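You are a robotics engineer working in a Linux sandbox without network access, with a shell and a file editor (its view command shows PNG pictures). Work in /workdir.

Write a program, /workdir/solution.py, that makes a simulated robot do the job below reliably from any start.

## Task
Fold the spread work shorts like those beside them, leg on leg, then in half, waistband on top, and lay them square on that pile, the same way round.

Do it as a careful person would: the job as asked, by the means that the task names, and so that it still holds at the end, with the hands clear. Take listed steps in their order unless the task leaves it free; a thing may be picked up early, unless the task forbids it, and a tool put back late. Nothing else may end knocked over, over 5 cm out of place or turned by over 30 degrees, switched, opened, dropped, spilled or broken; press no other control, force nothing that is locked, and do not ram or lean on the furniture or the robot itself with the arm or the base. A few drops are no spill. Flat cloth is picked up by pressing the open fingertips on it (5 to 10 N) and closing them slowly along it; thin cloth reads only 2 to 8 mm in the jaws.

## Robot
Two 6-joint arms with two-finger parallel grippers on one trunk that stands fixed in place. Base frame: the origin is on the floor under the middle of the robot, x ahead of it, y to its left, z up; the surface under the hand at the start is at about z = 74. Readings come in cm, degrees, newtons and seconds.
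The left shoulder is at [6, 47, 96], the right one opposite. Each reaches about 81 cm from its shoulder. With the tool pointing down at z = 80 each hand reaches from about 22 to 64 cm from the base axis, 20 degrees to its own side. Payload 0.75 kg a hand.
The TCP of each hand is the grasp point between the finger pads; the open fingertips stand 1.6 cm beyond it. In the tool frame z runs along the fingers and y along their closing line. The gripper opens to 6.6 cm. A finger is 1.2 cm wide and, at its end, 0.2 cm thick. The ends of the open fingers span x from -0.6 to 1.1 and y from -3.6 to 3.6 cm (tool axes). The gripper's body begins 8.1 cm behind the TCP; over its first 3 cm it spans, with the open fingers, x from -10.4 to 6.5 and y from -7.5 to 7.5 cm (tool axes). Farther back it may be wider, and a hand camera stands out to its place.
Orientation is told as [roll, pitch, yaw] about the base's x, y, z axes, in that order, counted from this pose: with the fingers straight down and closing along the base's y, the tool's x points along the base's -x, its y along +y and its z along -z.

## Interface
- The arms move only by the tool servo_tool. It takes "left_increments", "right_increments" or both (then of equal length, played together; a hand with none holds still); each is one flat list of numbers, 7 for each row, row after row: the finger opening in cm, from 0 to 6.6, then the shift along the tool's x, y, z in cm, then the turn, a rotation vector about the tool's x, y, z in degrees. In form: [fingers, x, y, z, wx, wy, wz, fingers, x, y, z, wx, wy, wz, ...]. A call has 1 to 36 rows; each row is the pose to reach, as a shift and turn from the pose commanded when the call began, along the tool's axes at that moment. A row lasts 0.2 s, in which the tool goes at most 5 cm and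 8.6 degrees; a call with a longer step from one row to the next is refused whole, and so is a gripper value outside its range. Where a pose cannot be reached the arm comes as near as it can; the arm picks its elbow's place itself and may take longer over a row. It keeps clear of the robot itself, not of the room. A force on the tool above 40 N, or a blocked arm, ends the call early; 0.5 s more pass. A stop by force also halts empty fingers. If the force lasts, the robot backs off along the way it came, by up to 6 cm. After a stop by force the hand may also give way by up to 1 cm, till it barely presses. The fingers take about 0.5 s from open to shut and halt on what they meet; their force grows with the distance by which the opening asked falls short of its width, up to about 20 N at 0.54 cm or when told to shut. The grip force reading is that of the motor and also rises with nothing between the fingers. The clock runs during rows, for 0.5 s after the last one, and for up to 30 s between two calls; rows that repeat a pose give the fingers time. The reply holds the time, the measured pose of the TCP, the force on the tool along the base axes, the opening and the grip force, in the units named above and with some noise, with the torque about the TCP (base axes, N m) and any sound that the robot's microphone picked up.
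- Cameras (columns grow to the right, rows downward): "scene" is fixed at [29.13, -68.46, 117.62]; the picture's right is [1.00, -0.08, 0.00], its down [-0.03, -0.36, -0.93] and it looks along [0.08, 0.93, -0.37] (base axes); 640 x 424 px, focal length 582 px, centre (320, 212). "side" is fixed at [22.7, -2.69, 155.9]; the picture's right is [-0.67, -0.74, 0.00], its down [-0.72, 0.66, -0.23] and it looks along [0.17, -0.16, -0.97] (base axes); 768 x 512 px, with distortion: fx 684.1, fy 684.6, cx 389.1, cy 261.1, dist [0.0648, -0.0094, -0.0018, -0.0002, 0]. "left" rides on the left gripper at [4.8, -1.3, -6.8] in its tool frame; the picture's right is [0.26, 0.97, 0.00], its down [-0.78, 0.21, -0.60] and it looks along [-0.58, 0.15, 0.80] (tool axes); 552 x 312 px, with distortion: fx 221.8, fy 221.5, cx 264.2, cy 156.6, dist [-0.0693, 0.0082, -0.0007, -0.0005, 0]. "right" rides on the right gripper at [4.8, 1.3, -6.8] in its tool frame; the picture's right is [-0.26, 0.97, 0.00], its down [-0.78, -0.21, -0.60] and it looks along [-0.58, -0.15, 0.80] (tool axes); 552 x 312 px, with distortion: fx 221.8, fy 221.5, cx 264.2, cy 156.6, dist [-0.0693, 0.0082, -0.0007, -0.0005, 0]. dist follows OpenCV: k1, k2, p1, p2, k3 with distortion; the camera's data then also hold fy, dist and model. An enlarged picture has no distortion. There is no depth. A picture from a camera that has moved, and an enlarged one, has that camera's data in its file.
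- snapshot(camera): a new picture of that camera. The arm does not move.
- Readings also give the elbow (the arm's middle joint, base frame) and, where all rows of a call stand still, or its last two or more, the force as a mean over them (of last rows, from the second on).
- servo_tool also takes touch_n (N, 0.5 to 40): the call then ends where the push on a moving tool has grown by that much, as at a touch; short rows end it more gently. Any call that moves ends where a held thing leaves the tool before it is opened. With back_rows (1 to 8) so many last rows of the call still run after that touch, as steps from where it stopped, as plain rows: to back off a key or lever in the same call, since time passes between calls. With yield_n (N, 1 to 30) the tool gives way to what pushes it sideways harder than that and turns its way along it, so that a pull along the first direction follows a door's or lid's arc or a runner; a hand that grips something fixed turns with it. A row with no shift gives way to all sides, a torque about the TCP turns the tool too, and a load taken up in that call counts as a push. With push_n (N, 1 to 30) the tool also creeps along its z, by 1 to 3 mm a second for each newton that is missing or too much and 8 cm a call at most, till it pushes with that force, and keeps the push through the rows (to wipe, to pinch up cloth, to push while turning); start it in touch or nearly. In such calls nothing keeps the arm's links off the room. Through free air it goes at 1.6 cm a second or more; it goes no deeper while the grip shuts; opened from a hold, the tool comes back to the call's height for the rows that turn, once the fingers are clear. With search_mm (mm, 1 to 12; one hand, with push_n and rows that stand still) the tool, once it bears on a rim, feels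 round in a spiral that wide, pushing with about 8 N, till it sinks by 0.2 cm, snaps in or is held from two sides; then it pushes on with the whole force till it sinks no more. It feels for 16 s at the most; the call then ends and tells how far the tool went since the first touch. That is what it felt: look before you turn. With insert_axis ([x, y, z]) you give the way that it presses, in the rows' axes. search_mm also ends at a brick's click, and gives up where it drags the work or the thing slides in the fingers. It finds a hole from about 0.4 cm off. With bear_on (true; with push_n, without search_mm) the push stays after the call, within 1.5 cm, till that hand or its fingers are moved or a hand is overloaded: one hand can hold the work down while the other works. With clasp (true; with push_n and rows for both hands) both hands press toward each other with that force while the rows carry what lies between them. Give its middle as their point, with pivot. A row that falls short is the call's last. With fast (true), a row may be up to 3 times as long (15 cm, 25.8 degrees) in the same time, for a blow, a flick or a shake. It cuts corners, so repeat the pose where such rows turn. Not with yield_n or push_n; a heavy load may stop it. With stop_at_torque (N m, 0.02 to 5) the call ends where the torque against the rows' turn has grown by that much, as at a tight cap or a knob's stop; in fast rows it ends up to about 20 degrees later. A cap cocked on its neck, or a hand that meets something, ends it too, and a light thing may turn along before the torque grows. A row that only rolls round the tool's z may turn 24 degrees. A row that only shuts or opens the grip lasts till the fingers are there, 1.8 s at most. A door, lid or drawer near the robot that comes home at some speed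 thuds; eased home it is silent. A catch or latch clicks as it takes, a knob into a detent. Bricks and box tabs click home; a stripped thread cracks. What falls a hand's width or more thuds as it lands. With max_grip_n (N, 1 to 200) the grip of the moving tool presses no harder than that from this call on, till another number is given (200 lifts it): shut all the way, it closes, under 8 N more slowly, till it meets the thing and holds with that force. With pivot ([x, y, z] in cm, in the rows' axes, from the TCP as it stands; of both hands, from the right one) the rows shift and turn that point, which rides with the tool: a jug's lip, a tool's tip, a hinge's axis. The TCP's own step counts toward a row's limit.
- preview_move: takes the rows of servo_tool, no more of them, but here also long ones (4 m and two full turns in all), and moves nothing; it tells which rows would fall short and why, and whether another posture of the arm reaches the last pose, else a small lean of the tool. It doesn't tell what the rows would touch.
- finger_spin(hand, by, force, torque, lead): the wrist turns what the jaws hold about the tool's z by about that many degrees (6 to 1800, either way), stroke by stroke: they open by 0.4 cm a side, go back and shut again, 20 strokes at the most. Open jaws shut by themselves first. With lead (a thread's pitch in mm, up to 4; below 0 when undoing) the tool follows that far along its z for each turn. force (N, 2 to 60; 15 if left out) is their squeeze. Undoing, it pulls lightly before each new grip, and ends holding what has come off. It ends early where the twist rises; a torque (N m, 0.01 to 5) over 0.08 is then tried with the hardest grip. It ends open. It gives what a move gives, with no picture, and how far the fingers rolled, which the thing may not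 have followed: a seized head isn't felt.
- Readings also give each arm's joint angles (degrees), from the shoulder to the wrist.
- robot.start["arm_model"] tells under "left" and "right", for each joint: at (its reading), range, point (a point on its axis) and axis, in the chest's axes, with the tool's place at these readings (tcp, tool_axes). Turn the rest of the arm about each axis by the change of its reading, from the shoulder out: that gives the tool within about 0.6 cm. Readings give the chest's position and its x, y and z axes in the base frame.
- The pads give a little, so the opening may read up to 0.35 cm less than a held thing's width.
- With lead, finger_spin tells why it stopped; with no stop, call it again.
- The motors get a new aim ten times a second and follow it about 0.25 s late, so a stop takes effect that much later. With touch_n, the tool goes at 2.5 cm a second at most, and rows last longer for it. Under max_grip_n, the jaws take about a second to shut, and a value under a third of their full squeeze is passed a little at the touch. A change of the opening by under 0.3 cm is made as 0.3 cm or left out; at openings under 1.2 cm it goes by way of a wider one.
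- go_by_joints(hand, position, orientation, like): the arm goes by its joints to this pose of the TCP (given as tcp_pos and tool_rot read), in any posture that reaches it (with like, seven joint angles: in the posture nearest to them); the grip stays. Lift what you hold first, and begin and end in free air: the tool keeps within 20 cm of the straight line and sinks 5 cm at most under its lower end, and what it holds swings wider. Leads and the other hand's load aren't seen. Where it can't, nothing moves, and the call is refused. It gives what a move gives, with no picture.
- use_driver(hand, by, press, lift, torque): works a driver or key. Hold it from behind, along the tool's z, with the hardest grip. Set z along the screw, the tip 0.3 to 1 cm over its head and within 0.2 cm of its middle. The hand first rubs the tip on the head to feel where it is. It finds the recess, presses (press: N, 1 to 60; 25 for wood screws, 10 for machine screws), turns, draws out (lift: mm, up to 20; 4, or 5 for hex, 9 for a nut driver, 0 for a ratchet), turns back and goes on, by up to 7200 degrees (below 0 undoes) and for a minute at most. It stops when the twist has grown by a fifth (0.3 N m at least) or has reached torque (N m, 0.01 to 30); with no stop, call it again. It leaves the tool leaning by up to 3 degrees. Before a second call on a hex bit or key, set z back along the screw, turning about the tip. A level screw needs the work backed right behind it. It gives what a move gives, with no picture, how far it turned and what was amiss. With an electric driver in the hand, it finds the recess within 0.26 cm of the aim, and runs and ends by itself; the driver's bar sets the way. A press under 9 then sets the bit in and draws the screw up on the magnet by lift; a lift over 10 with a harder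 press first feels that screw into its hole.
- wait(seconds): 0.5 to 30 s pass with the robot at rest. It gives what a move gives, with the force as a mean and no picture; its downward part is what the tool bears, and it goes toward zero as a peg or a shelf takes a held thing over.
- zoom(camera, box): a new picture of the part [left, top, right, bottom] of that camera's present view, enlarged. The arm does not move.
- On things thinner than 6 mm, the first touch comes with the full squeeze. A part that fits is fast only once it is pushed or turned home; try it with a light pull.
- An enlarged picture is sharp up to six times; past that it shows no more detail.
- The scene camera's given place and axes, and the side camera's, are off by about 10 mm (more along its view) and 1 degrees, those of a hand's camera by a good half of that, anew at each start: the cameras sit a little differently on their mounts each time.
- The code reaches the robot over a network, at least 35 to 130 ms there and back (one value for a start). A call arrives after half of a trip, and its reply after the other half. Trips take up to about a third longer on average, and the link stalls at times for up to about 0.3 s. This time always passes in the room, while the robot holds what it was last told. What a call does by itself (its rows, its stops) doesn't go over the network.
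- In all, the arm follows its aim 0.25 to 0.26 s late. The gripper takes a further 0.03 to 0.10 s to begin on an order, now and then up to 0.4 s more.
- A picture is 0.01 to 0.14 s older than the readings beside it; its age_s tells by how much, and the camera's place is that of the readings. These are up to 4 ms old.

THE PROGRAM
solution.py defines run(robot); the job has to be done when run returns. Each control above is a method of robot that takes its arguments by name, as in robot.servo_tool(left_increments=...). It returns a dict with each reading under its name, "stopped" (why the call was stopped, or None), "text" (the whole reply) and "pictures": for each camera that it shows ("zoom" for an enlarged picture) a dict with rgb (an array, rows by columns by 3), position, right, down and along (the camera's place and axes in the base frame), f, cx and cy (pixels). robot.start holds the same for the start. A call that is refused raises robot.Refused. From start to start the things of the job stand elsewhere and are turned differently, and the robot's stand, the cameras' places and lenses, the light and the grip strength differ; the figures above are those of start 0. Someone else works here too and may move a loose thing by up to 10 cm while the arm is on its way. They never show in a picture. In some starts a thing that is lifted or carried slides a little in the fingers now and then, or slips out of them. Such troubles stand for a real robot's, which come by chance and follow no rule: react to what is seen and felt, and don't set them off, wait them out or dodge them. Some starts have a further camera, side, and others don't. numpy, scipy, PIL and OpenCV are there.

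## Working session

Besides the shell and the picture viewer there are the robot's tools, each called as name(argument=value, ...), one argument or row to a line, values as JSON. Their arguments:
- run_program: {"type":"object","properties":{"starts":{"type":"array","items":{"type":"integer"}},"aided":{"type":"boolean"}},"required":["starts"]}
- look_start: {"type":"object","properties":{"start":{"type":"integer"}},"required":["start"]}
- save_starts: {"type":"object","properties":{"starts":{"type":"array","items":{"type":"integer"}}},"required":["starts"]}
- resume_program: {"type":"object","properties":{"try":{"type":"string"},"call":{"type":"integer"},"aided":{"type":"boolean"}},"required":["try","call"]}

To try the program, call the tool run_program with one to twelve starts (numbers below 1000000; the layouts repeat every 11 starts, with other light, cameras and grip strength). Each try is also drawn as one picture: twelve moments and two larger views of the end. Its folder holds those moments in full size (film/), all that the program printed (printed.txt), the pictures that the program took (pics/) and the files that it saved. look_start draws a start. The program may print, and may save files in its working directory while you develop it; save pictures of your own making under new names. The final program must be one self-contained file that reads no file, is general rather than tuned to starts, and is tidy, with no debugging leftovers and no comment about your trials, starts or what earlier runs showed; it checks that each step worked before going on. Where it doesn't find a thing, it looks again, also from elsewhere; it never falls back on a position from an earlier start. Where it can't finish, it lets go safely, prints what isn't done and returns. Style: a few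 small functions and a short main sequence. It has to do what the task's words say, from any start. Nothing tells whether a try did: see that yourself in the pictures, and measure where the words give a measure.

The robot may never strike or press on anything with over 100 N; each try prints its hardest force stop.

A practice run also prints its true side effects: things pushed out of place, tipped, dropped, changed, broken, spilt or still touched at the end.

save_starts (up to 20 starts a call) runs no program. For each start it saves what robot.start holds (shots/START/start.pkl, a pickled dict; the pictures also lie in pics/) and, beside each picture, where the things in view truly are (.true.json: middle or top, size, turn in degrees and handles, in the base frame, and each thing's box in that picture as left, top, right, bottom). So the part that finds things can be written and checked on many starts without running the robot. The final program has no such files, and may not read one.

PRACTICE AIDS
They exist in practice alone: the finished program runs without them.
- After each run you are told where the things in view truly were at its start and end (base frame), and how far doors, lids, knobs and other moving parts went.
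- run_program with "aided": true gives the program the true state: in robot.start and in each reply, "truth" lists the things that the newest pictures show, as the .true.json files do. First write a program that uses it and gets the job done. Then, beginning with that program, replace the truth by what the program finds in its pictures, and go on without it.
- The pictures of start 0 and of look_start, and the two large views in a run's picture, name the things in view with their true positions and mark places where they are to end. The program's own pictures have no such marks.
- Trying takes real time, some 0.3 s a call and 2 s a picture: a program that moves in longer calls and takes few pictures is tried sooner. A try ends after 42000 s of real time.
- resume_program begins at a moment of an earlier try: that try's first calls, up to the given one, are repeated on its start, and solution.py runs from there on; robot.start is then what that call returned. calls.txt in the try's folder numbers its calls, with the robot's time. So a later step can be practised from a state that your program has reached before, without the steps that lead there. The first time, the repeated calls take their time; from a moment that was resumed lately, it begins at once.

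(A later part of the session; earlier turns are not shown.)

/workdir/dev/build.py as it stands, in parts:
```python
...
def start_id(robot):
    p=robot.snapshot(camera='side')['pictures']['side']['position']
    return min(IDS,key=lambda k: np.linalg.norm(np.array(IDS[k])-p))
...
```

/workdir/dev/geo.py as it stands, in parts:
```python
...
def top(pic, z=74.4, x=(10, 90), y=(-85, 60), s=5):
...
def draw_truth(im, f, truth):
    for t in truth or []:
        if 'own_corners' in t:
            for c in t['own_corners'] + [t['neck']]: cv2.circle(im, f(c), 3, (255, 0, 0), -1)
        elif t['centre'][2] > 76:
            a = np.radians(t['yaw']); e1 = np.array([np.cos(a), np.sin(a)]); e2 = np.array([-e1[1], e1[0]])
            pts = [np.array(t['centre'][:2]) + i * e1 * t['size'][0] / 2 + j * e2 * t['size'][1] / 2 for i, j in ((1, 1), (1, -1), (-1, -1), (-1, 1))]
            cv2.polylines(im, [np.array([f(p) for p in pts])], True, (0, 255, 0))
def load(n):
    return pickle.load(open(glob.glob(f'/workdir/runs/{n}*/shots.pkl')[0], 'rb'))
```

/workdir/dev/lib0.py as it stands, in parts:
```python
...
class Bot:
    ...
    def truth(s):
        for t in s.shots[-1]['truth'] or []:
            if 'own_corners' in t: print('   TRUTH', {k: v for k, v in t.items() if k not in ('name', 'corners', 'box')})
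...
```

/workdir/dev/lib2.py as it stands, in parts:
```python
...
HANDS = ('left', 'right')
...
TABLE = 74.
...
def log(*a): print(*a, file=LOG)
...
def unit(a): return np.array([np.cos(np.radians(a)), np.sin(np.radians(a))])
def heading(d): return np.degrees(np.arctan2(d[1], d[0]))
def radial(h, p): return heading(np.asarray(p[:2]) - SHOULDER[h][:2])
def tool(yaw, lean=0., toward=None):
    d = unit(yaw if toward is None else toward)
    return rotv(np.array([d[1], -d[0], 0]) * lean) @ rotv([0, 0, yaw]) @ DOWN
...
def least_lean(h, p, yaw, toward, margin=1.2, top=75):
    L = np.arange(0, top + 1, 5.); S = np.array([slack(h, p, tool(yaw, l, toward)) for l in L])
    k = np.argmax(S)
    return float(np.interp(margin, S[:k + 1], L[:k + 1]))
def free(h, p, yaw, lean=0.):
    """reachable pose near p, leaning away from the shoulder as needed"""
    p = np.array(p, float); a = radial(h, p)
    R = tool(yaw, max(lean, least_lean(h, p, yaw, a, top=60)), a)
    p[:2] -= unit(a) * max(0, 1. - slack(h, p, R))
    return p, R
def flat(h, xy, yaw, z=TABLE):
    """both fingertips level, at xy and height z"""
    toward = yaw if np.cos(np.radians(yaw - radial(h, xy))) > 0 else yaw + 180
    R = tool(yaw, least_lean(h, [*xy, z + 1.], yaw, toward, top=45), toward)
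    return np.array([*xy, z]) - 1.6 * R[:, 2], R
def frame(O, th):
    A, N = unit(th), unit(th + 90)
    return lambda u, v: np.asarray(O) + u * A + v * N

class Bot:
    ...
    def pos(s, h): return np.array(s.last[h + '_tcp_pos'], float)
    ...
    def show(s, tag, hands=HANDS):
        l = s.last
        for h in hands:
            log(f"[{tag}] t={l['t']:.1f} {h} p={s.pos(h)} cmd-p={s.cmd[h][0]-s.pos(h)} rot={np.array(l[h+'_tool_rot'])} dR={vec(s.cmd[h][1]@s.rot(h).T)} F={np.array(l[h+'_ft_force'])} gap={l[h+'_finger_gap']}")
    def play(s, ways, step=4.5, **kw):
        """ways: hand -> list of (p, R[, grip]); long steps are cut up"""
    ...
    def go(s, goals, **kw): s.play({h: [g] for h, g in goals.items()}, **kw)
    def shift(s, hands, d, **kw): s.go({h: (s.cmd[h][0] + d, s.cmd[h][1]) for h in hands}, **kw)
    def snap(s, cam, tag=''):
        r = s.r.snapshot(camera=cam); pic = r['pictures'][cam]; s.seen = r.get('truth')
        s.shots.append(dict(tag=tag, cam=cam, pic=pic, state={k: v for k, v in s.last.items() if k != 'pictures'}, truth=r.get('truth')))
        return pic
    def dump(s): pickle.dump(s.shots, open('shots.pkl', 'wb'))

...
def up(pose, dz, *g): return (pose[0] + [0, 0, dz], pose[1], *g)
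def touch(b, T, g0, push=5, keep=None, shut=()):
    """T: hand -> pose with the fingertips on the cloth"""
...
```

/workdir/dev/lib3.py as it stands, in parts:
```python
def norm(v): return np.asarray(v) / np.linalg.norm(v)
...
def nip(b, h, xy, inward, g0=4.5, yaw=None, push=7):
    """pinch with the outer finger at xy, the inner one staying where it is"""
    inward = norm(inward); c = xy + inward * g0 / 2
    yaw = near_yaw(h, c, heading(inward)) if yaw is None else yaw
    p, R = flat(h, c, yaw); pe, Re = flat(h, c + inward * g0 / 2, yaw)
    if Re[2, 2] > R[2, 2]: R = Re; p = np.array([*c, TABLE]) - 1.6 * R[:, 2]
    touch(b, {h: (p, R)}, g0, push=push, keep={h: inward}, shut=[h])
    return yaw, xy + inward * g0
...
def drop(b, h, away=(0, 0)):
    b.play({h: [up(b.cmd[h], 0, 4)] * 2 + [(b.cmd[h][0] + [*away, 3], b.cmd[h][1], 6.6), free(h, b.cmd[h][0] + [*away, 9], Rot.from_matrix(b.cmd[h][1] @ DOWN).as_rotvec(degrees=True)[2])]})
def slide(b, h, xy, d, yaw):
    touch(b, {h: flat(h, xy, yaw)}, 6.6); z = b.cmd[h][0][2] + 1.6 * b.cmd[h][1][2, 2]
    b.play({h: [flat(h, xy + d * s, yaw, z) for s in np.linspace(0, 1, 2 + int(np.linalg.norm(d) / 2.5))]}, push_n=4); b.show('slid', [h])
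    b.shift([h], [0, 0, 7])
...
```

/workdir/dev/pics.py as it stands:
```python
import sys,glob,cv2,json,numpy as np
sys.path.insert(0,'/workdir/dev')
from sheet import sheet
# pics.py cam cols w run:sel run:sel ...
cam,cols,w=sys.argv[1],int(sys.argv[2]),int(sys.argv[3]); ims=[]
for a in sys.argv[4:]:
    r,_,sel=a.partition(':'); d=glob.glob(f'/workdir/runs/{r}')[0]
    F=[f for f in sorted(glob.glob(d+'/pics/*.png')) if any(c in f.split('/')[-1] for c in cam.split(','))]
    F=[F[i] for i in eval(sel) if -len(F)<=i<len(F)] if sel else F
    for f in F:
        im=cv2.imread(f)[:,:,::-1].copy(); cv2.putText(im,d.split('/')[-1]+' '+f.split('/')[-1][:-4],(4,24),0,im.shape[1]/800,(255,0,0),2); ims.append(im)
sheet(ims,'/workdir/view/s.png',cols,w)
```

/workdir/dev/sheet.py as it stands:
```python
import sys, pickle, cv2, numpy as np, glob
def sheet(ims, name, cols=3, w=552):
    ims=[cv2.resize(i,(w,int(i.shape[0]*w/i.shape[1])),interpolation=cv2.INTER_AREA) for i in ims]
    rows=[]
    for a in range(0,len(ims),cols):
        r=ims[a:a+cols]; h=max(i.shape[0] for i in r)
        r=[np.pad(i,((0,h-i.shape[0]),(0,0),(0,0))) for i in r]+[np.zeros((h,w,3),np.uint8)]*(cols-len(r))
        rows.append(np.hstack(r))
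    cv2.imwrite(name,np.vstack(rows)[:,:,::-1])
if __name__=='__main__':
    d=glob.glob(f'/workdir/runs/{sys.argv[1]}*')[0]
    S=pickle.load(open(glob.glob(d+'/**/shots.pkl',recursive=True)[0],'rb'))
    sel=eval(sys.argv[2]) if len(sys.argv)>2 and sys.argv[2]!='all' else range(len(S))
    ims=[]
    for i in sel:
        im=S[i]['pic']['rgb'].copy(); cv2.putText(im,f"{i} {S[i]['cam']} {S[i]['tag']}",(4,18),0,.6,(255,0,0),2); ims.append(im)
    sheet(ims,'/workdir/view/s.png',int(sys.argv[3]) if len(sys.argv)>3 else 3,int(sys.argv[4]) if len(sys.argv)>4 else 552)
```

```bash
cd /workdir && python3 dev/pics.py side 4 480 010_start62:[3,4,5,6] 010_start29:[3,4,5,6] 010_start51:[3,4,5,6] 010_start7:[3,4,5,6]; for s in 18 62 84 29 51; do echo $s; grep "^\[touched\|^\[carried" runs/010_start$s/log.txt | cut -c1-220; done
```

```text
18
[touched] t=7.3 left p=[45.7 24.9 75.8] cmd-p=[0.5 0.1 1.1] rot=[ -0.4   0.7 -60.1] dR=[-0.4 -0.7  0.1] F=[-9.3  2.4 10.5] gap=6.58
[touched] t=17.5 left p=[25.6 50.2 76.1] cmd-p=[-0.1 -0.   0.8] rot=[ 0.1  0.2 -0.8] dR=[-0.1 -0.2 -0. ] F=[2.1 2.5 4.2] gap=0.0
[carried] t=22.6 left p=[24.9 -2.5 78.9] cmd-p=[-0.1 -0.2  0.1] rot=[ 0.7  0.  -0.1] dR=[-0.7  0.   0.1] F=[ 0.8 -1.1  2.1] gap=0.0
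[touched] t=35.6 left p=[67.  40.9 76.1] cmd-p=[-1.1 -0.8  0.8] rot=[  1.  -17.6 -52.2] dR=[ 0.1  1.2 -1.4] F=[11.1  2.1 10. ] gap=0.47
[carried] t=40.5 left p=[65.6  7.4 77.8] cmd-p=[-0.2 -0.5  1.2] rot=[ 15.7 -38.  -58.2] dR=[-0.7 -1.2 -0.5] F=[3.  0.3 2.5] gap=0.39
62
[touched] t=7.1 left p=[45.9 25.1 75.8] cmd-p=[ 0.1 -0.3  1.1] rot=[ -0.2   0.5 -59.5] dR=[-0.3 -0.4 -0.5] F=[-6.8  3.8 12.5] gap=6.61
[touched] t=17.2 left p=[34.2 50.1 75.8] cmd-p=[-0.5 -0.4  1.1] rot=[ 0.3 -0.4  0.1] dR=[-0.3  0.4 -0.8] F=[ 4.2  5.2 13.9] gap=0.41
[carried] t=22.1 left p=[33.6 -1.9 78.8] cmd-p=[-0.4 -0.6  0.2] rot=[0.9 0.4 0.1] dR=[-0.9 -0.4 -0.1] F=[ 1.7 -2.1  2.7] gap=0.4
[touched] t=35.1 left p=[45.1 27.  75.9] cmd-p=[-0.2 -0.8  1. ] rot=[ 0.4  0.2 18.6] dR=[-0.3 -0.3 -0.7] F=[-7.1  6.2 10.5] gap=0.59
[carried] t=39.7 left p=[65.1 10.7 78.5] cmd-p=[ 0.1 -0.3  0.5] rot=[-25.6 -20.   22.7] dR=[-0.6 -1.3 -0.2] F=[ 2.6 -1.3  3.4] gap=0.47
84
[touched] t=7.0 left p=[45.7 25.1 75.8] cmd-p=[ 0.6 -0.3  1.1] rot=[ -0.5   0.9 -60. ] dR=[-0.5 -0.9 -0. ] F=[-8.3  4.  10. ] gap=6.59
[touched] t=17.0 left p=[25.3 50.2 76.1] cmd-p=[ 0.4 -0.2  0.8] rot=[-0.2  0.6 -0.4] dR=[ 0.2 -0.6 -0.1] F=[-1.3  1.   4.8] gap=0.0
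[carried] t=19.2 left p=[24.7 -1.6 78.9] cmd-p=[ 0.4 -1.2  0.1] rot=[ 1.7  0.7 -0.3] dR=[-1.7 -0.7  0.3] F=[-4.4 12.5  1.4] gap=0.0
[touched] t=32.1 left p=[66.7 40.9 76.1] cmd-p=[-0.7 -0.9  0.8] rot=[  1.  -16.7 -52. ] dR=[-0.1  1.1 -1.1] F=[-0.5  1.3  9.7] gap=0.49
[carried] t=37.0 left p=[65.3  7.8 77.8] cmd-p=[ 0.2 -0.7  1.2] rot=[ 15.7 -38.2 -57.8] dR=[-0.6 -1.  -0.5] F=[ 0.8 -0.1  2.3] gap=0.27
29
[touched] t=7.1 left p=[45.8 25.  75.8] cmd-p=[ 0.5 -0.1  1.1] rot=[ -0.3   0.9 -59.9] dR=[-0.6 -0.7 -0.1] F=[-8.4  3.2 10.4] gap=6.61
[touched] t=16.6 left p=[67.9 39.9 76.1] cmd-p=[-1.1 -0.8  0.7] rot=[  0.7 -16.9 -37. ] dR=[ 0.2  1.3 -0.8] F=[-1.   2.7 10.3] gap=0.67
[carried] t=21.3 left p=[65.6  7.6 77.6] cmd-p=[-0.3 -0.6  1.4] rot=[  0.8 -40.3 -34.8] dR=[-0.8 -1.2 -0.5] F=[ 2.8 -0.7  3.3] gap=0.63
[touched] t=33.4 left p=[46.8 42.5 75.8] cmd-p=[-0.  -0.9  1. ] rot=[0.4 0.3 4.9] dR=[-0.4 -0.3 -0.6] F=[-5.1  3.8  8.6] gap=0.41
[carried] t=37.9 left p=[27.8 -2.  78.5] cmd-p=[-0.2 -0.9  0.5] rot=[1.5 0.7 0.4] dR=[-1.5 -0.7 -0.4] F=[-4.9 13.1  2.2] gap=0.41
51
[touched] t=7.3 left p=[45.8 25.  75.8] cmd-p=[ 0.6 -0.1  1.1] rot=[ -0.5   0.9 -60. ] dR=[-0.5 -0.9 -0. ] F=[-9.   4.  11.1] gap=6.59
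[touched] t=16.8 left p=[68.  40.4 76.1] cmd-p=[-0.9 -1.2  0.7] rot=[  0.9 -16.4 -36.3] dR=[-0.   1.4 -1.3] F=[8.1 2.5 9.9] gap=0.72
[carried] t=21.6 left p=[65.4  7.8 77.8] cmd-p=[ 0.2 -0.6  1.2] rot=[  1.1 -40.5 -35. ] dR=[-0.7 -1.  -0.4] F=[ 2.7 -1.2  3.1] gap=0.43
[touched] t=33.9 left p=[49.9 44.1 75.8] cmd-p=[ 0.1 -1.   1.1] rot=[ 0.3  0.2 -3.1] dR=[-0.3 -0.2 -0.7] F=[-8.9  3.9 10.5] gap=0.33
[carried] t=38.5 left p=[27.7 -2.  78.2] cmd-p=[-0.2 -0.9  0.8] rot=[1.5 0.5 0. ] dR=[-1.5 -0.5  0. ] F=[-4.9 12.9  2.1] gap=0.33
```

View /workdir/view/s.png

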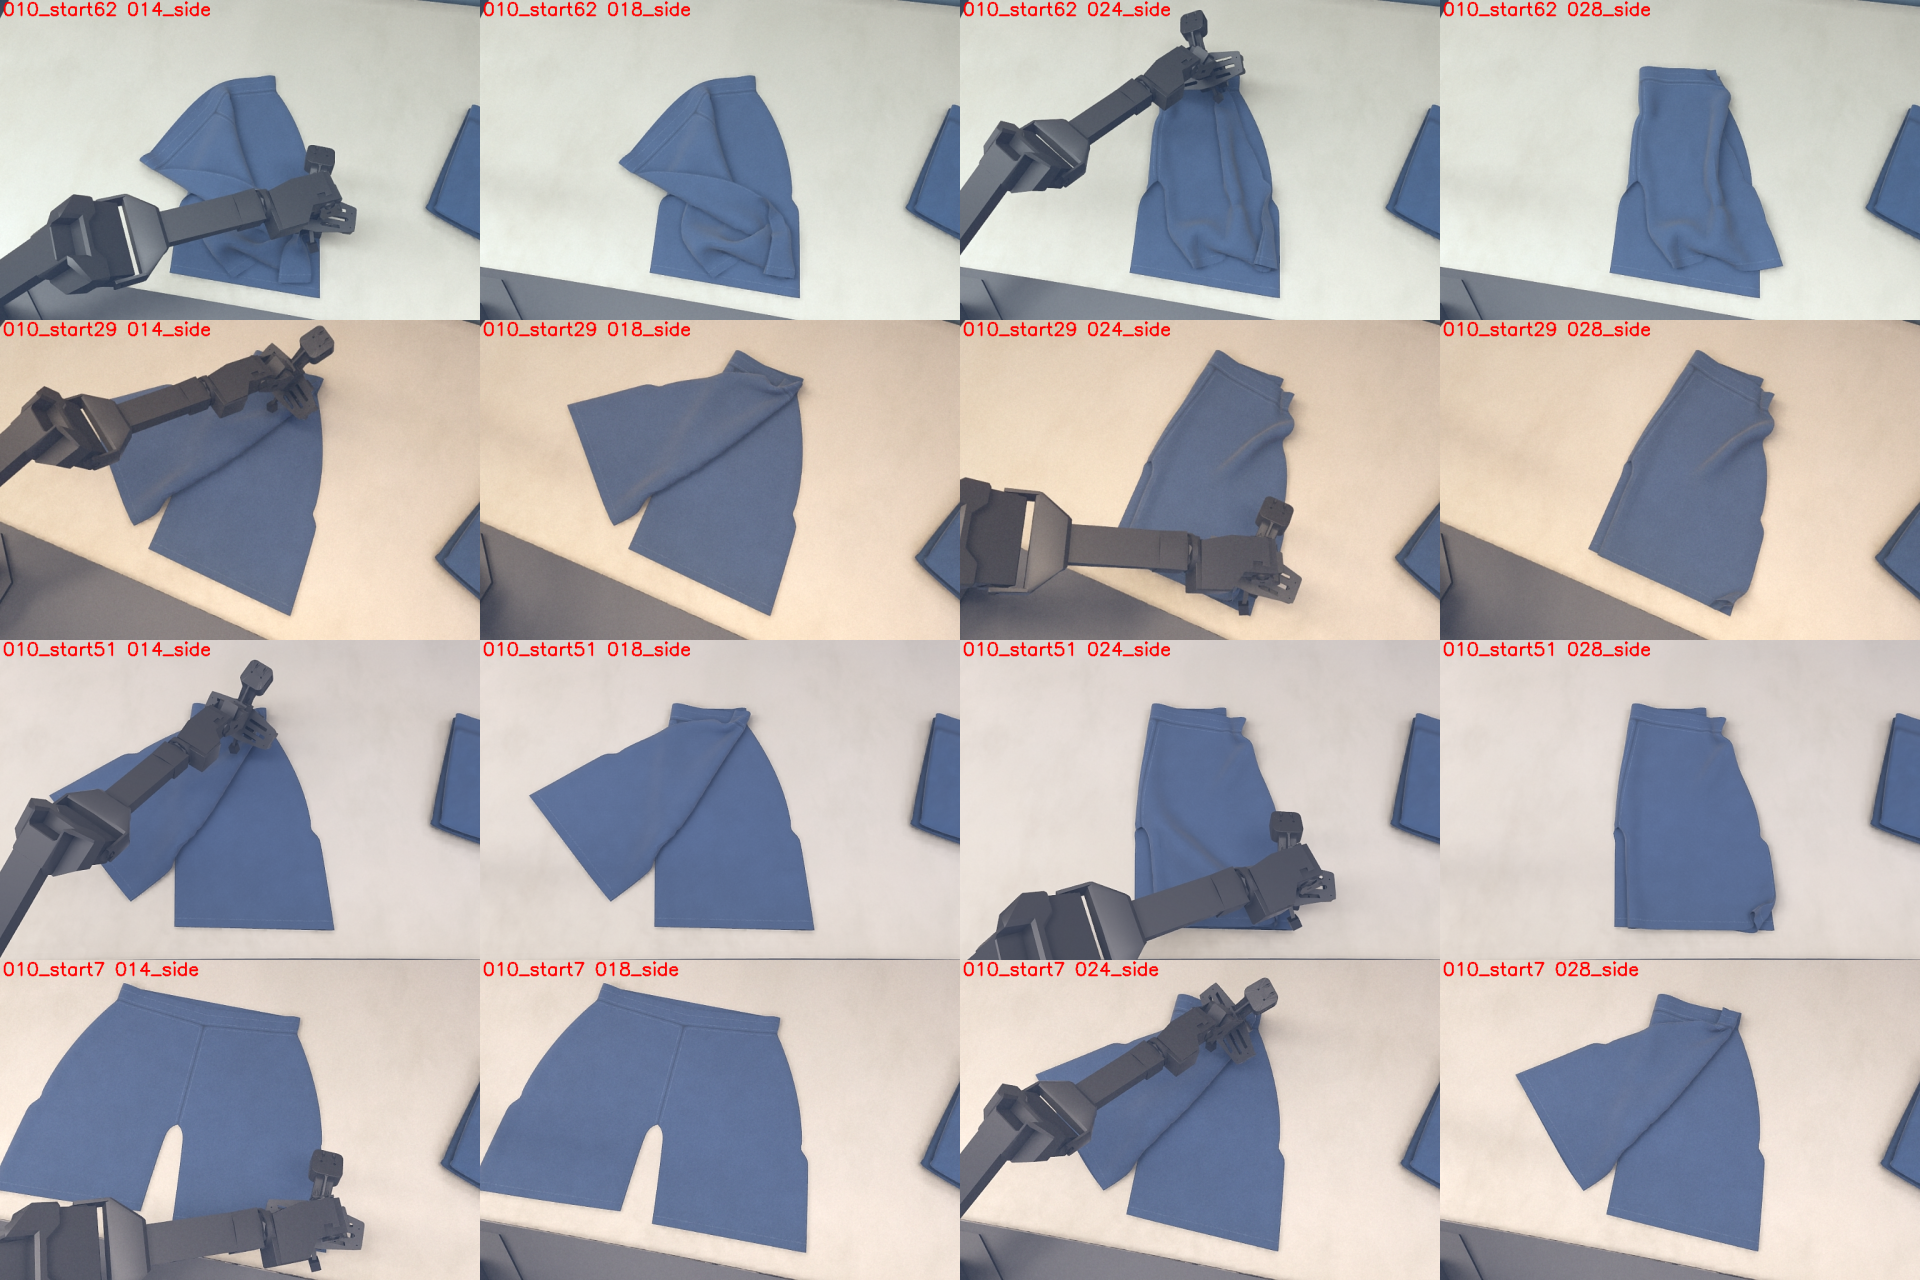

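```bash
cd /workdir
cat dev/geo.py; cat dev/sheet.py; cat dev/mock.py; cat dev/build.py
```

```text
import numpy as np, cv2, pickle, glob
def project(pic, P):
    d = np.asarray(P, float) - pic['position']
    z = d @ pic['along']; zz = np.maximum(z, 1e-3)
    x, y = d @ pic['right'] / zz, d @ pic['down'] / zz
    k1, k2, p1, p2, k3 = pic.get('dist', np.zeros(5))
    r2 = np.minimum(x * x + y * y, 9); k = 1 + k1 * r2 + k2 * r2 ** 2 + k3 * r2 ** 3
    u = (x * k + 2 * p1 * x * y + p2 * (r2 + 2 * x * x)) * pic['f'] + pic['cx']
    v = (y * k + p1 * (r2 + 2 * y * y) + 2 * p2 * x * y) * pic.get('fy', pic['f']) + pic['cy']
    return np.where((z > 0)[..., None], np.stack([u, v], -1), -1e4)
def top(pic, z=74.4, x=(10, 90), y=(-85, 60), s=5):
    X, Y = np.meshgrid(np.arange(x[1], x[0], -1 / s), np.arange(y[1], y[0], -1 / s), indexing='ij')
    uv = project(pic, np.stack([X, Y, np.full_like(X, z)], -1)).astype(np.float32)
    im = cv2.remap(pic['rgb'], uv[..., 0] - .5, uv[..., 1] - .5, cv2.INTER_LINEAR)
    f = lambda p: (int(round((y[1] - p[1]) * s)), int(round((x[1] - p[0]) * s)))
    for a in range(int(x[0]) // 10 * 10, int(x[1]) + 1, 10):
        for b in range(int(y[0]) // 10 * 10, int(y[1]) + 1, 10): cv2.drawMarker(im, f((a, b)), (255, 255, 0), 0, 5)
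        cv2.putText(im, str(a), (0, f((a, 0))[1]), 0, .35, (255, 0, 0))
    for b in range(int(y[0]) // 10 * 10, int(y[1]) + 1, 10): cv2.putText(im, str(b), (f((0, b))[0], im.shape[0] - 2), 0, .35, (255, 0, 0))
    return im, f
def draw_truth(im, f, truth):
    for t in truth or []:
        if 'own_corners' in t:
            for c in t['own_corners'] + [t['neck']]: cv2.circle(im, f(c), 3, (255, 0, 0), -1)
        elif t['centre'][2] > 76:
            a = np.radians(t['yaw']); e1 = np.array([np.cos(a), np.sin(a)]); e2 = np.array([-e1[1], e1[0]])
            pts = [np.array(t['centre'][:2]) + i * e1 * t['size'][0] / 2 + j * e2 * t['size'][1] / 2 for i, j in ((1, 1), (1, -1), (-1, -1), (-1, 1))]
            cv2.polylines(im, [np.array([f(p) for p in pts])], True, (0, 255, 0))
def load(n):
    return pickle.load(open(glob.glob(f'/workdir/runs/{n}*/shots.pkl')[0], 'rb'))
import sys, pickle, cv2, numpy as np, glob
def sheet(ims, name, cols=3, w=552):
    ims=[cv2.resize(i,(w,int(i.shape[0]*w/i.shape[1])),interpolation=cv2.INTER_AREA) for i in ims]
    rows=[]
    for a in range(0,len(ims),cols):
        r=ims[a:a+cols]; h=max(i.shape[0] for i in r)
        r=[np.pad(i,((0,h-i.shape[0]),(0,0),(0,0))) for i in r]+[np.zeros((h,w,3),np.uint8)]*(cols-len(r))
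        rows.append(np.hstack(r))
    cv2.imwrite(name,np.vstack(rows)[:,:,::-1])
if __name__=='__main__':
    d=glob.glob(f'/workdir/runs/{sys.argv[1]}*')[0]
    S=pickle.load(open(glob.glob(d+'/**/shots.pkl',recursive=True)[0],'rb'))
    sel=eval(sys.argv[2]) if len(sys.argv)>2 and sys.argv[2]!='all' else range(len(S))
    ims=[]
    for i in sel:
        im=S[i]['pic']['rgb'].copy(); cv2.putText(im,f"{i} {S[i]['cam']} {S[i]['tag']}",(4,18),0,.6,(255,0,0),2); ims.append(im)
    sheet(ims,'/workdir/view/s.png',int(sys.argv[3]) if len(sys.argv)>3 else 3,int(sys.argv[4]) if len(sys.argv)>4 else 552)
import sys, pickle, json, glob, os, numpy as np, runpy
from scipy.spatial.transform import Rotation as Rot
D=np.diag([-1.,1,-1])
class Robot:
    class Refused(Exception): pass
    def __init__(s,i):
        s.start=pickle.load(open(f'/workdir/shots/{i}/start.pkl','rb')); s.st=dict(s.start); s.st['text']=''
        s.truth=[t for f in glob.glob(f'/workdir/shots/{i}/pics/*.true.json') for t in json.load(open(f))['things']]; s.start['truth']=s.truth; s.n=0
        s.P={h:(np.array(s.st[h+'_tcp_pos']),Rot.from_euler('z',s.st[h+'_tool_rot'][2],degrees=True).as_matrix()@D) for h in('left','right')}
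    def servo_tool(s,**k):
        s.st=dict(s.st); s.n+=1
        for h in('left','right'):
            if h+'_increments' not in k: continue
            rows=np.reshape(k[h+'_increments'],(-1,7)); p0,R0=s.P[h]; p,R=p0,R0; assert len(rows)<=36
            for r in rows:
                q,Q=p0+R0@r[1:4],R0@Rot.from_rotvec(r[4:],degrees=True).as_matrix()
                assert np.linalg.norm(q-p)<=5 and np.degrees(Rot.from_matrix(Q@R.T).magnitude())<=8.6 and 0<=r[0]<=6.6
                p,R=q,Q
            s.P[h]=p,R; s.st[h+'_tcp_pos']=list(p); s.st[h+'_tool_rot']=list(Rot.from_matrix(R@D).as_euler('xyz',degrees=True)); s.st[h+'_finger_gap']=max(.35,rows[-1,0])
        s.st['t']+=.5+.2*len(rows); return s.st
    def snapshot(s,camera): return dict(pictures=s.start['pictures'],truth=s.truth)
os.makedirs('/tmp/mock',exist_ok=True); os.chdir('/tmp/mock')
for i in sys.argv[1:]:
    r=Robot(int(i)); runpy.run_path('/workdir/solution.py')['run'](r)
    print(i,'t',round(r.st['t']),'calls',r.n,[l.strip() for l in open('log.txt') if 'UNREACH' in l])
import sys, pickle, glob, os
ids={}
for d in glob.glob('/workdir/shots/*'):
    s=pickle.load(open(d+'/start.pkl','rb')); ids[int(os.path.basename(d))]=[round(float(v),1) for v in s['pictures']['side']['position']]
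src=''.join(open('/workdir/dev/'+f).read()+'\n' for f in sys.argv[1:])
src+=f'''
IDS={ids}
def start_id(robot):
    p=robot.snapshot(camera='side')['pictures']['side']['position']
    return min(IDS,key=lambda k: np.linalg.norm(np.array(IDS[k])-p))
'''
open('/workdir/solution.py','w').write(src); compile(src,'s','exec')
```

```bash
cd /workdir && cat > dev/tops.py <<'E'
# tops.py cols x0,x1,y0,y1 scale run:[idx] ... : rectified shots with truth
import sys,numpy as np,cv2
sys.path.insert(0,'/workdir/dev')
from geo import *; from sheet import sheet
cols=int(sys.argv[1]); x0,x1,y0,y1=eval(sys.argv[2]); s=float(sys.argv[3]); ims=[]
for a in sys.argv[4:]:
    r,_,sel=a.partition(':'); S=load(r)
    for i in (eval(sel) if sel[0]=='[' else [i for i,q in enumerate(S) if q['cam']=='side' and q['tag'] in sel.split(',')]):
        if i>=len(S): continue
        im,f=top(S[i]['pic'],75,(x0,x1),(y0,y1),s); draw_truth(im,f,S[i]['truth'])
        cv2.putText(im,f"{r} {i} {S[i]['tag']}",(20,14),0,.5,(255,0,0),1); ims.append(im)
sheet(ims,'/workdir/view/s.png',cols,ims[0].shape[1])
E
python3 dev/tops.py 3 15,80,-15,60 7 010_start29:first,end 010_start7:first,end 010_start51:first,end
python3 - <<'E'
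import glob,json,numpy as np
for i in range(20):
    T={}
    for f in glob.glob(f'/workdir/shots/{i}/pics/*.true.json'):
        for t in json.load(open(f))['things']: T[str(np.round(t['centre']))]=t
    print(i,i%11,[(np.round(t['centre'],1).tolist(),t.get('yaw'),t.get('size')) for t in T.values() if t['centre'][2]>76], [t['own_corners'][0][:2] for t in T.values() if 'own_corners' in t])
E
```

```text
0 0 [] [[22.5, 23.7]]
1 1 [] [[27.5, 43.7]]
2 2 [] [[22.5, 43.7]]
3 3 [] [[19.0, 33.9]]
4 4 [] [[27.5, 43.7]]
5 5 [] [[22.5, 38.7]]
6 6 [] [[19.8, 39.4]]
7 7 [] [[22.5, 38.7]]
8 8 [([43.8, -64.2, 76.4], -89.0, [31.7, 27.8, 1.6])] [[22.5, 23.7]]
9 9 [] [[22.5, 38.7]]
10 10 [] [[22.5, 38.7]]
11 0 [] [[22.5, 23.7]]
12 1 [([55.5, -39.8, 76.4], -75.0, [31.7, 27.8, 1.6])] [[27.5, 43.7]]
13 2 [] [[22.5, 43.7]]
14 3 [([41.8, -58.3, 76.4], -78.0, [31.7, 27.8, 1.6])] [[19.0, 33.9]]
15 4 [] [[27.5, 43.7]]
16 5 [] [[22.5, 38.7]]
17 6 [] [[19.8, 39.4]]
18 7 [] [[22.5, 38.7]]
19 8 [([43.8, -64.2, 76.4], -89.0, [31.7, 27.8, 1.6])] [[22.5, 23.7]]
```

View /workdir/view/s.png

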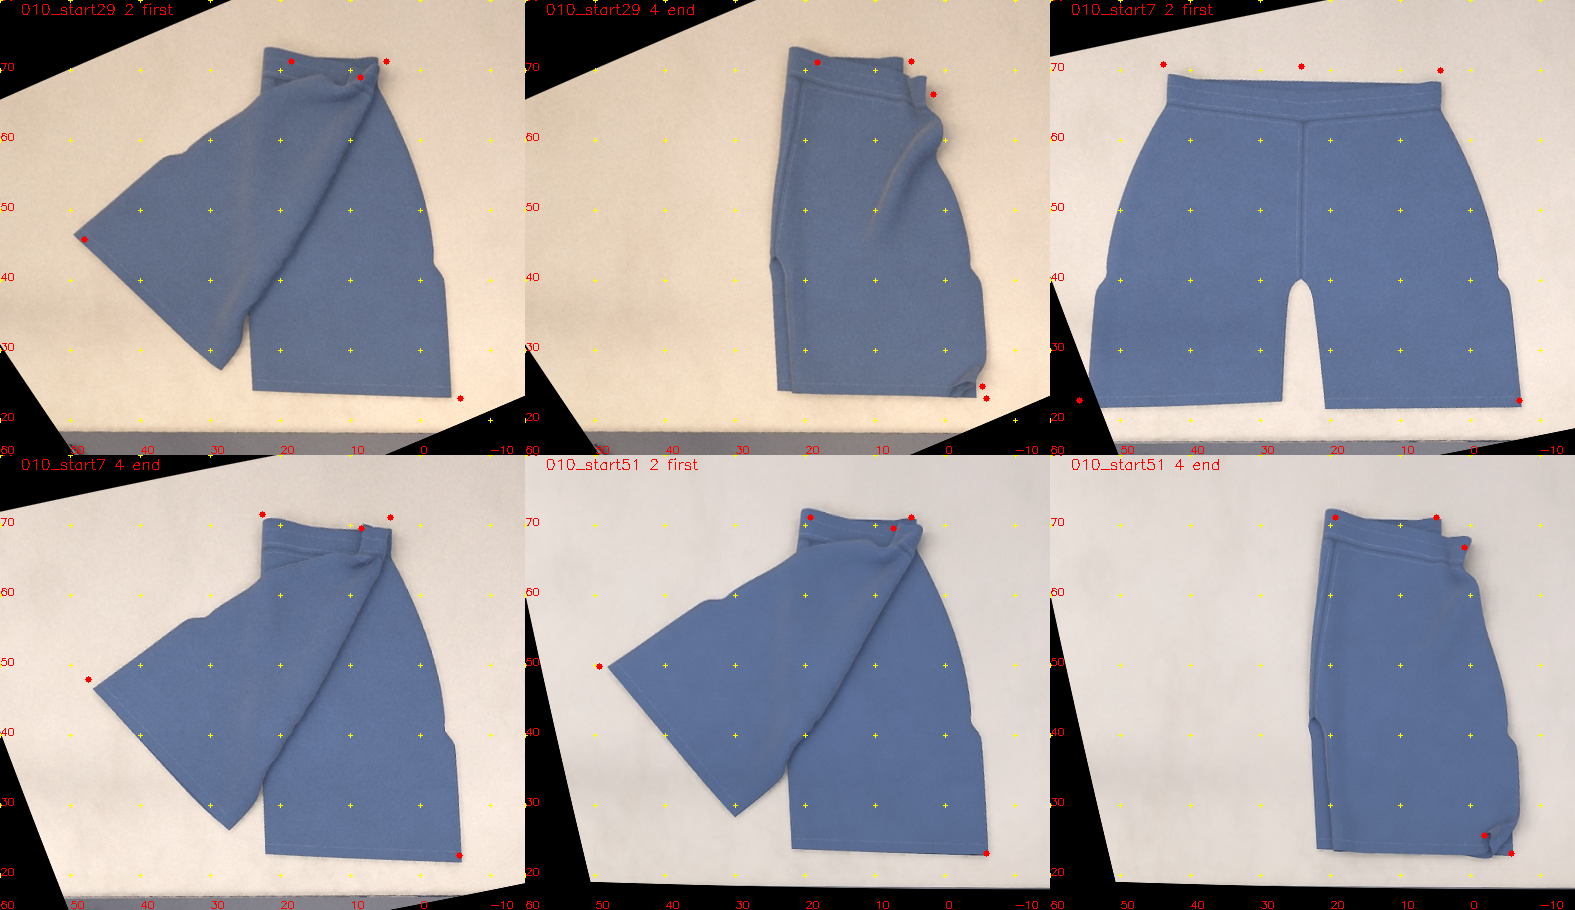

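```bash
cd /workdir && cat > dev/lib4.py <<'E'
def tip(pose): return pose[0] + 1.6 * pose[1][:, 2]
def at(xyz, R): return np.array(xyz, float) - 1.6 * R[:, 2], R
def loose(h, xyz, yaw, lean=0.):
    p, R = free(h, np.array(xyz, float) + [0, 0, 1.6], yaw, lean)
    return free(h, at(xyz, R)[0], yaw, lean)
def settle(b, hands, gain=.8):
    b.go({h: (b.cmd[h][0] + gain * (b.cmd[h][0] - b.pos(h)) * [1, 1, 0], b.cmd[h][1]) for h in hands})
def arc(b, h, goal, yaw0, yaw1, height, zend=77.3, n=18):
    p0 = tip(b.cmd[h]); d = goal - p0[:2]; way = []
    for k in range(1, n + 1):
        s = (1 - np.cos(np.pi * k / n)) / 2; e = np.sin(np.pi * k / n)
        way.append(loose(h, [*(p0[:2] + d * s), p0[2] + (zend - p0[2]) * s + height * e], yaw0 + (yaw1 - yaw0) * s))
    b.play({h: way}); settle(b, [h]); b.show('carried', [h])
def truth_pile(b):
    b.go({'right': free('right', [35, -25, 112], -20)}); b.snap('right', 'pile')
    P = max((t for t in b.seen if 'own_corners' not in t), key=lambda t: t['centre'][2]); log('pile', P)
    return np.array(P['centre'][:2]), P['yaw'] + 90
def leg_on_leg(b, C, twist=-35, sweep=9, extra=(0., 0.), hh=16):
    O = (C[0] + C[1]) / 2
    slide(b, 'left', O + [23.5, 18], np.array([max(21.5, O[0] - 4.5), 27.5]) - O, -60); C = look(b, 'shifted')
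    th = heading(C[4] - (C[0] + C[1]) / 2); d = frame([0, 0], th)
    i = d(-.6, -.8); yaw, g = nip(b, 'left', C[3] + i * 1.8, i); C = look(b, 'nipped')
    arc(b, 'left', C[2] + d(-.6, .8) * 6.3 + d(0, extra[0]), yaw, twist, 12); look(b, 'waist over'); drop(b, 'left', (0, -1))
    b.go({'left': loose('left', [38, 55, 90], 0)}); C = look(b, 'first')
    i = unit(th - 100); yaw, g = nip(b, 'left', C[0] + i * 2, i); C = look(b, 'nipped')
    arc(b, 'left', C[1] + d(3.6, 5.4 + extra[1]), yaw, -15, hh, zend=76.8); look(b, 'hem over')
    p, R = b.cmd['left']; s = np.array([*d(-.2, -1), 0])
    b.play({'left': [(p, R, 6.6)] * 2 + [(p + s * sweep * k / 4, R) for k in range(1, 5)] + [(p + s * sweep + [1, 0, 8], R)]}); b.show('swept', ['left'])
    b.go({'left': loose('left', [35, 42, 90], -60)})
    return look(b, 'leg on leg')
def pair(A, psi, z, w, lean=25.):
    A = np.asarray(A); B = A + w * unit(psi - 90); out = {}
    for h, xy, yaw, l0 in (('left', A, psi - 90, lean), ('right', B, psi + 90, 10.)):
        l = max(l0, least_lean(h, [*xy, z + 1], yaw, yaw, top=65)); out[h] = at([*xy, z], tool(yaw, l, yaw))
    return out
def both(b, poses, **kw): b.play({h: [p[h] for p in poses] for h in HANDS}, **kw)
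def lift_at_fold(b, C, uf=20., g0=5.):
    th = heading(C[2] - C[1]) - 14.1; F = frame(C[1] + 31.7 * unit(th + 90), th); A = F(uf, -3.8); w = 22.5
    b.go(pair(A, th, 88, w)); touch(b, pair(A, th, TABLE, w), g0, push=7, shut=HANDS); look(b, 'fold nipped')
    both(b, [pair(A + unit(th) * k * .8, th, 75 + 3.2 * k, w + .6) for k in range(1, 10)]); b.show('lifted'); look(b, 'lifted', ('side', 'scene'))
    return w + .6
def lay(b, A0, A1, psi0, psi1, w, z0, z1):
    both(b, [pair(A0, psi0, z0, w)] * 2, step=3)
    S = np.linspace(0, 1, 19)[1:]
    both(b, [pair(A0 + (A1 - A0) * s, psi0 + (psi1 - psi0) * s, z1 + (z0 - z1) * max(0, 1 - s / .92), w) for s in S]); b.show('laid'); look(b, 'laid')
def let_go(b, hands):
    b.play({h: [up(b.cmd[h], 0, 5)] * 3 + [up(b.cmd[h], 3, 6.6), up(b.cmd[h], 9, 6.6)] for h in hands})
def clear(b, hands=HANDS): b.go({h: loose(h, {'left': [32, 40, 100], 'right': [25, -68, 104]}[h], {'left': -45, 'right': 45}[h]) for h in hands})
def packet(C):
    """near-left corner and heading of the folded packet"""
    hem, waist = (C[0] + C[1]) / 2, (C[2] + C[3]) / 2
    psi = heading(waist - hem) - heading([7.3, 12.05])
    return frame(waist, psi)(-27.5, 18.9), psi
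def press_slide(b, xy, to, turn, yaw, z, push=4):
    h = 'right'; touch(b, {h: flat(h, xy, yaw, z)}, 6.6, push=push); z = tip(b.cmd[h])[2]
    b.play({h: [flat(h, xy + (to - xy) * s, yaw + turn * s, z) for s in np.linspace(0, 1, 3 + int(max(np.linalg.norm(to - xy) / 1.5, abs(turn) / 3)))]}, push_n=push); b.show('slid', [h])
    b.shift([h], [0, 0, 9])
E
cat > dev/e7.py <<'E'
def run(robot):
    b = Bot(robot); sid = start_id(robot); log('start', sid)
    try: main(b, sid)
    finally: b.dump()
def main(b, sid):
    C = np.array([t for t in b.r.start['truth'] if 'own_corners' in t][0]['own_corners'])[:, :2]
    Pc, psi = truth_pile(b); G = frame(frame(Pc, psi)(-13.9, 15.85), psi)
    b.go({'right': loose('right', [35, -30, 100], 45)})
    C = leg_on_leg(b, C, twist={7: -35, 18: 0, 29: 20}.get(sid, -20), sweep={7: 9, 18: 6, 29: 12}.get(sid, 9), extra={62: (1, 1), 84: (-.7, -.7)}.get(sid, (0, 0)))
    if sid == 51:
        th = heading(C[2] - C[1]) - 14.1; M = frame(C[1], th)(20, 16.5); h = 'right'
        touch(b, {h: flat(h, M, th + 90)}, 6., push=7, shut=[h])
        b.play({h: [loose(h, [*M, 75 + 4 * k], th + 90) for k in range(1, 9)]}); look(b, 'lifted', ('side', 'scene'))
        b.play({h: [loose(h, [*G(28, -15.3), 107], psi + 90)] * 2}, step=3); look(b, 'above', ('side', 'scene'))
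        b.play({h: [loose(h, [*G(28 - 26 * s, -15.3), 107 - 26 * s], psi + 90) for s in np.linspace(0, 1, 18)]}); look(b, 'laid')
        let_go(b, [h]); clear(b); C = look(b, 'end', ('side', 'scene'))
        press_slide(b, G(14, -15), G(14, -20), 0, psi, 78.5); clear(b); look(b, 'after slide', ('side', 'scene')); return
    w = lift_at_fold(b, C)
    if sid in (7, 29, 84):
        A1 = np.array([38., 14]); lay(b, A1 + [27, 0], A1, 0, 0, w, 103, 77.5)
    if sid == 18: lay(b, np.array([56., -4]), np.array([36., -20]), 15, 5, w, 107, 80.5)
    if sid == 62: lay(b, np.array([58., -3]), np.array([35., -8]), 0, -8, w, 107, 80.5)
    if sid in (7, 18):
        let_go(b, ['left']); clear(b, ['left']); look(b, 'left off')
        B0 = tip(b.cmd['right'])[:2]; p0 = 0 if sid == 7 else 5; L = 26; dg = 42; B1 = G(2, -3.8 - w + .6)
        X0, X1 = B0 + L * unit(p0 + dg), B1 + L * unit(psi + dg); a = heading(X0 - X1) - dg
        way = [(X0, p0 + (a - p0) * s) for s in np.linspace(0, 1, 10)] + [(X0 + (X1 - X0) * s, a) for s in np.linspace(0, 1, 18)] + [(X1, a + (psi - a) * s) for s in np.linspace(0, 1, 14)]
        way = [loose('right', [*(X - L * unit(y + dg)), 81], y + 90, 10) for X, y in way]
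        for k, part in enumerate((way[:10], way[10:20], way[20:28], way[28:])): b.play({'right': part}); b.show('drag', ['right']); look(b, f'drag {k}')
        let_go(b, ['right']); clear(b); C = look(b, 'end', ('side', 'scene'))
    else:
        let_go(b, HANDS); clear(b); C = look(b, 'packet', ('side', 'scene')); N, p = packet(C); log('packet', N, p); K = frame(N, p)
        if sid == 62:
            press_slide(b, K(13, -23), G(13, -23), psi - p, p, 78.5)
        else:
            press_slide(b, K(13, -17), G(13, 34 - 17), psi - p, p + 45, 75.5); clear(b); C = look(b, 'beside', ('side', 'scene')); N, p = packet(C); K = frame(N, p); log('packet', N, p)
            h = 'right'; touch(b, {h: flat(h, K(12, -22.5), p, 75)}, 6.6, push=8, shut=[h]); look(b, 'edge nipped'); z = 82 if sid == 29 else 90
            S = np.linspace(0, 1, 20); a, e = K(12, -22.5), G(12, -22.5 - 2)
            way = [loose(h, [*(a + (e - a) * s), np.interp(s, [0, .15, .6, 1], [78, z, z, 80.5])], p + (psi - p) * s) for s in S]
            for k, part in enumerate((way[:7], way[7:13], way[13:])): b.play({h: part}); b.show('drag', [h]); look(b, f'drag {k}')
            let_go(b, [h])
        clear(b); C = look(b, 'end', ('side', 'scene'))
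    N, p = packet(C); K = frame(N, p); log('packet', N, p, 'goal', G(0, 0), psi)
    press_slide(b, K(13, -16), K(13, -16) + (G(13, -16) - K(13, -16) if sid != 29 else [4, 0]), np.clip(psi - p, -30, 30), p + 20, 78.5)
    clear(b); C = look(b, 'after slide', ('side', 'scene')); log('packet', *packet(C), 'goal', G(0, 0), psi); log(b.seen)
E
python3 dev/build.py lib2.py lib3.py lib4.py e7.py && cat > dev/mock.py <<'E'
import sys, pickle, json, glob, os, numpy as np, runpy
from scipy.spatial.transform import Rotation as Rot
D=np.diag([-1.,1,-1])
class Robot:
    class Refused(Exception): pass
    def __init__(s,i):
        s.start=pickle.load(open(f'/workdir/shots/{i}/start.pkl','rb')); s.st=dict(s.start); s.st['text']=''
        s.truth=[t for f in glob.glob(f'/workdir/shots/{i}/pics/*.true.json') for t in json.load(open(f))['things']]; s.start['truth']=s.truth; s.n=0
        s.P={h:(np.array(s.st[h+'_tcp_pos']),Rot.from_euler('z',s.st[h+'_tool_rot'][2],degrees=True).as_matrix()@D) for h in('left','right')}
        s.truth=[t for t in s.truth if 'own_corners' in t][:1]+[dict(centre=[49.8,-45.9,76.4],yaw=-109)]
    def servo_tool(s,**k):
        s.st=dict(s.st); s.n+=1; m=3 if k.get('fast') else 1
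        for h in('left','right'):
            if h+'_increments' not in k: continue
            rows=np.reshape(k[h+'_increments'],(-1,7)); p0,R0=s.P[h]; p,R=p0,R0; assert len(rows)<=36
            for r in rows:
                q,Q=p0+R0@r[1:4],R0@Rot.from_rotvec(r[4:],degrees=True).as_matrix()
                assert np.linalg.norm(q-p)<=5*m and np.degrees(Rot.from_matrix(Q@R.T).magnitude())<=8.6*m and 0<=r[0]<=6.6
                p,R=q,Q
            s.P[h]=p,R; s.st[h+'_tcp_pos']=list(p); s.st[h+'_tool_rot']=list(Rot.from_matrix(R@D).as_euler('xyz',degrees=True)); s.st[h+'_finger_gap']=max(.35,rows[-1,0])
        s.st['t']+=.5+.2*len(rows); return s.st
    def snapshot(s,camera): return dict(pictures=s.start['pictures'],truth=s.truth)
STATES={'shifted':[[22.5,59,0],[22.5,-4.4,0],[70.5,7.6,0],[70.5,47,0],[70.5,27.3,0]],'first':[[47,50,0],[22.5,-4.4,0],[70.5,7.6,0],[70,8,0],[70.5,26,0]],
 'packet':[[56,-13,0],[56,-13,0],[63.3,-1,0],[63.3,-1,0],[63.3,17,0]],'beside':[[62,-30,0],[62,-30,0],[72.8,-21,0],[72.8,-21,0],[78,-3,0]],'end':[[51,-62,0],[51,-62,0],[61.8,-53,0],[61.8,-53,0],[67,-35,0]]}
os.makedirs('/tmp/mock',exist_ok=True); os.chdir('/tmp/mock')
for i in sys.argv[1:]:
    r=Robot(int(i)); g={}; exec(compile(open('/workdir/solution.py').read(),'solution.py','exec'),g)
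    if 'look' in g:
        old=g['look']
        def look(b,tag,cams=('side',)):
            if tag in STATES: r.truth[0]=dict(own_corners=STATES[tag][:4],neck=STATES[tag][4],centre=[0,0,0])
            return old(b,tag,cams)
        g['look']=look
    g['run'](r)
    L=open('log.txt').read().split('\n')
    print(i,'t',round(r.st['t']),'calls',r.n,[L[k-1][:14]+'>'+l for k,l in enumerate(L) if 'UNREACH' in l])
E
python3 dev/mock.py 7 18 29 51 62 84
```

```text
7 t 85 calls 37 ["lifted {'own_c>UNREACHABLE left [ 63.  17. 104.] 3", 'UNREACHABLE le>UNREACHABLE right [ 58.  -6. 104.] 5', "NOTE ['']>UNREACHABLE left [ 64.  15. 102.] 1", 'UNREACHABLE le>UNREACHABLE right [ 64. -11. 102.] 2']
18 t 88 calls 37 ["lifted {'own_c>UNREACHABLE right [ 59. -20. 107.] 5", "NOTE ['']>UNREACHABLE right [ 61. -29. 106.] 3"]
29 t 105 calls 43 ["hem over {'own>UNREACHABLE left [ 24. -11.  78.] 3", "lifted {'own_c>UNREACHABLE left [ 63.  17. 104.] 3", 'UNREACHABLE le>UNREACHABLE right [ 58.  -6. 104.] 5', "NOTE ['']>UNREACHABLE left [ 64.  15. 102.] 1", 'UNREACHABLE le>UNREACHABLE right [ 64. -11. 102.] 2']
51 t 74 calls 30 []
62 t 89 calls 36 ["lifted {'own_c>UNREACHABLE left [ 56.   4. 107.] 4", "NOTE ['']>UNREACHABLE left [ 57.  -2. 107.] 4"]
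84 t 104 calls 43 ["lifted {'own_c>UNREACHABLE left [ 63.  17. 104.] 3", 'UNREACHABLE le>UNREACHABLE right [ 58.  -6. 104.] 5', "NOTE ['']>UNREACHABLE left [ 64.  15. 102.] 1", 'UNREACHABLE le>UNREACHABLE right [ 64. -11. 102.] 2']
```

```bash
cd /workdir && python3 - <<'E'
s=open('dev/lib4.py').read()
s=s.replace('''def pair(A, psi, z, w, lean=25.):''','''def pair(A, psi, z, w, lean=25., level=False):''')
s=s.replace('''        l = max(l0, least_lean(h, [*xy, z + 1], yaw, yaw, top=65)); out[h] = at([*xy, z], tool(yaw, l, yaw))''','''        a = yaw if level else radial(h, xy)
        l = max(l0, least_lean(h, [*xy, z + 1.3], yaw, a, top=70)); out[h] = at([*xy, z], tool(yaw, l, a))''')
s=s.replace("b.go(pair(A, th, 88, w)); touch(b, pair(A, th, TABLE, w), g0","b.go(pair(A, th, 88, w, level=True)); touch(b, pair(A, th, TABLE, w, level=True), g0")
open('dev/lib4.py','w').write(s)
s=open('dev/e7.py').read()
s=s.replace("29: 12}","29: 10}").replace("A1 = np.array([38., 14])","A1 = np.array([35., 13])")
open('dev/e7.py','w').write(s)
E
python3 dev/build.py lib2.py lib3.py lib4.py e7.py && python3 dev/mock.py 7 18 29 51 62 84
```

```text
7 t 85 calls 37 []
18 t 87 calls 37 []
29 t 104 calls 43 []
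51 t 74 calls 30 []
62 t 89 calls 36 []
84 t 104 calls 43 []
```

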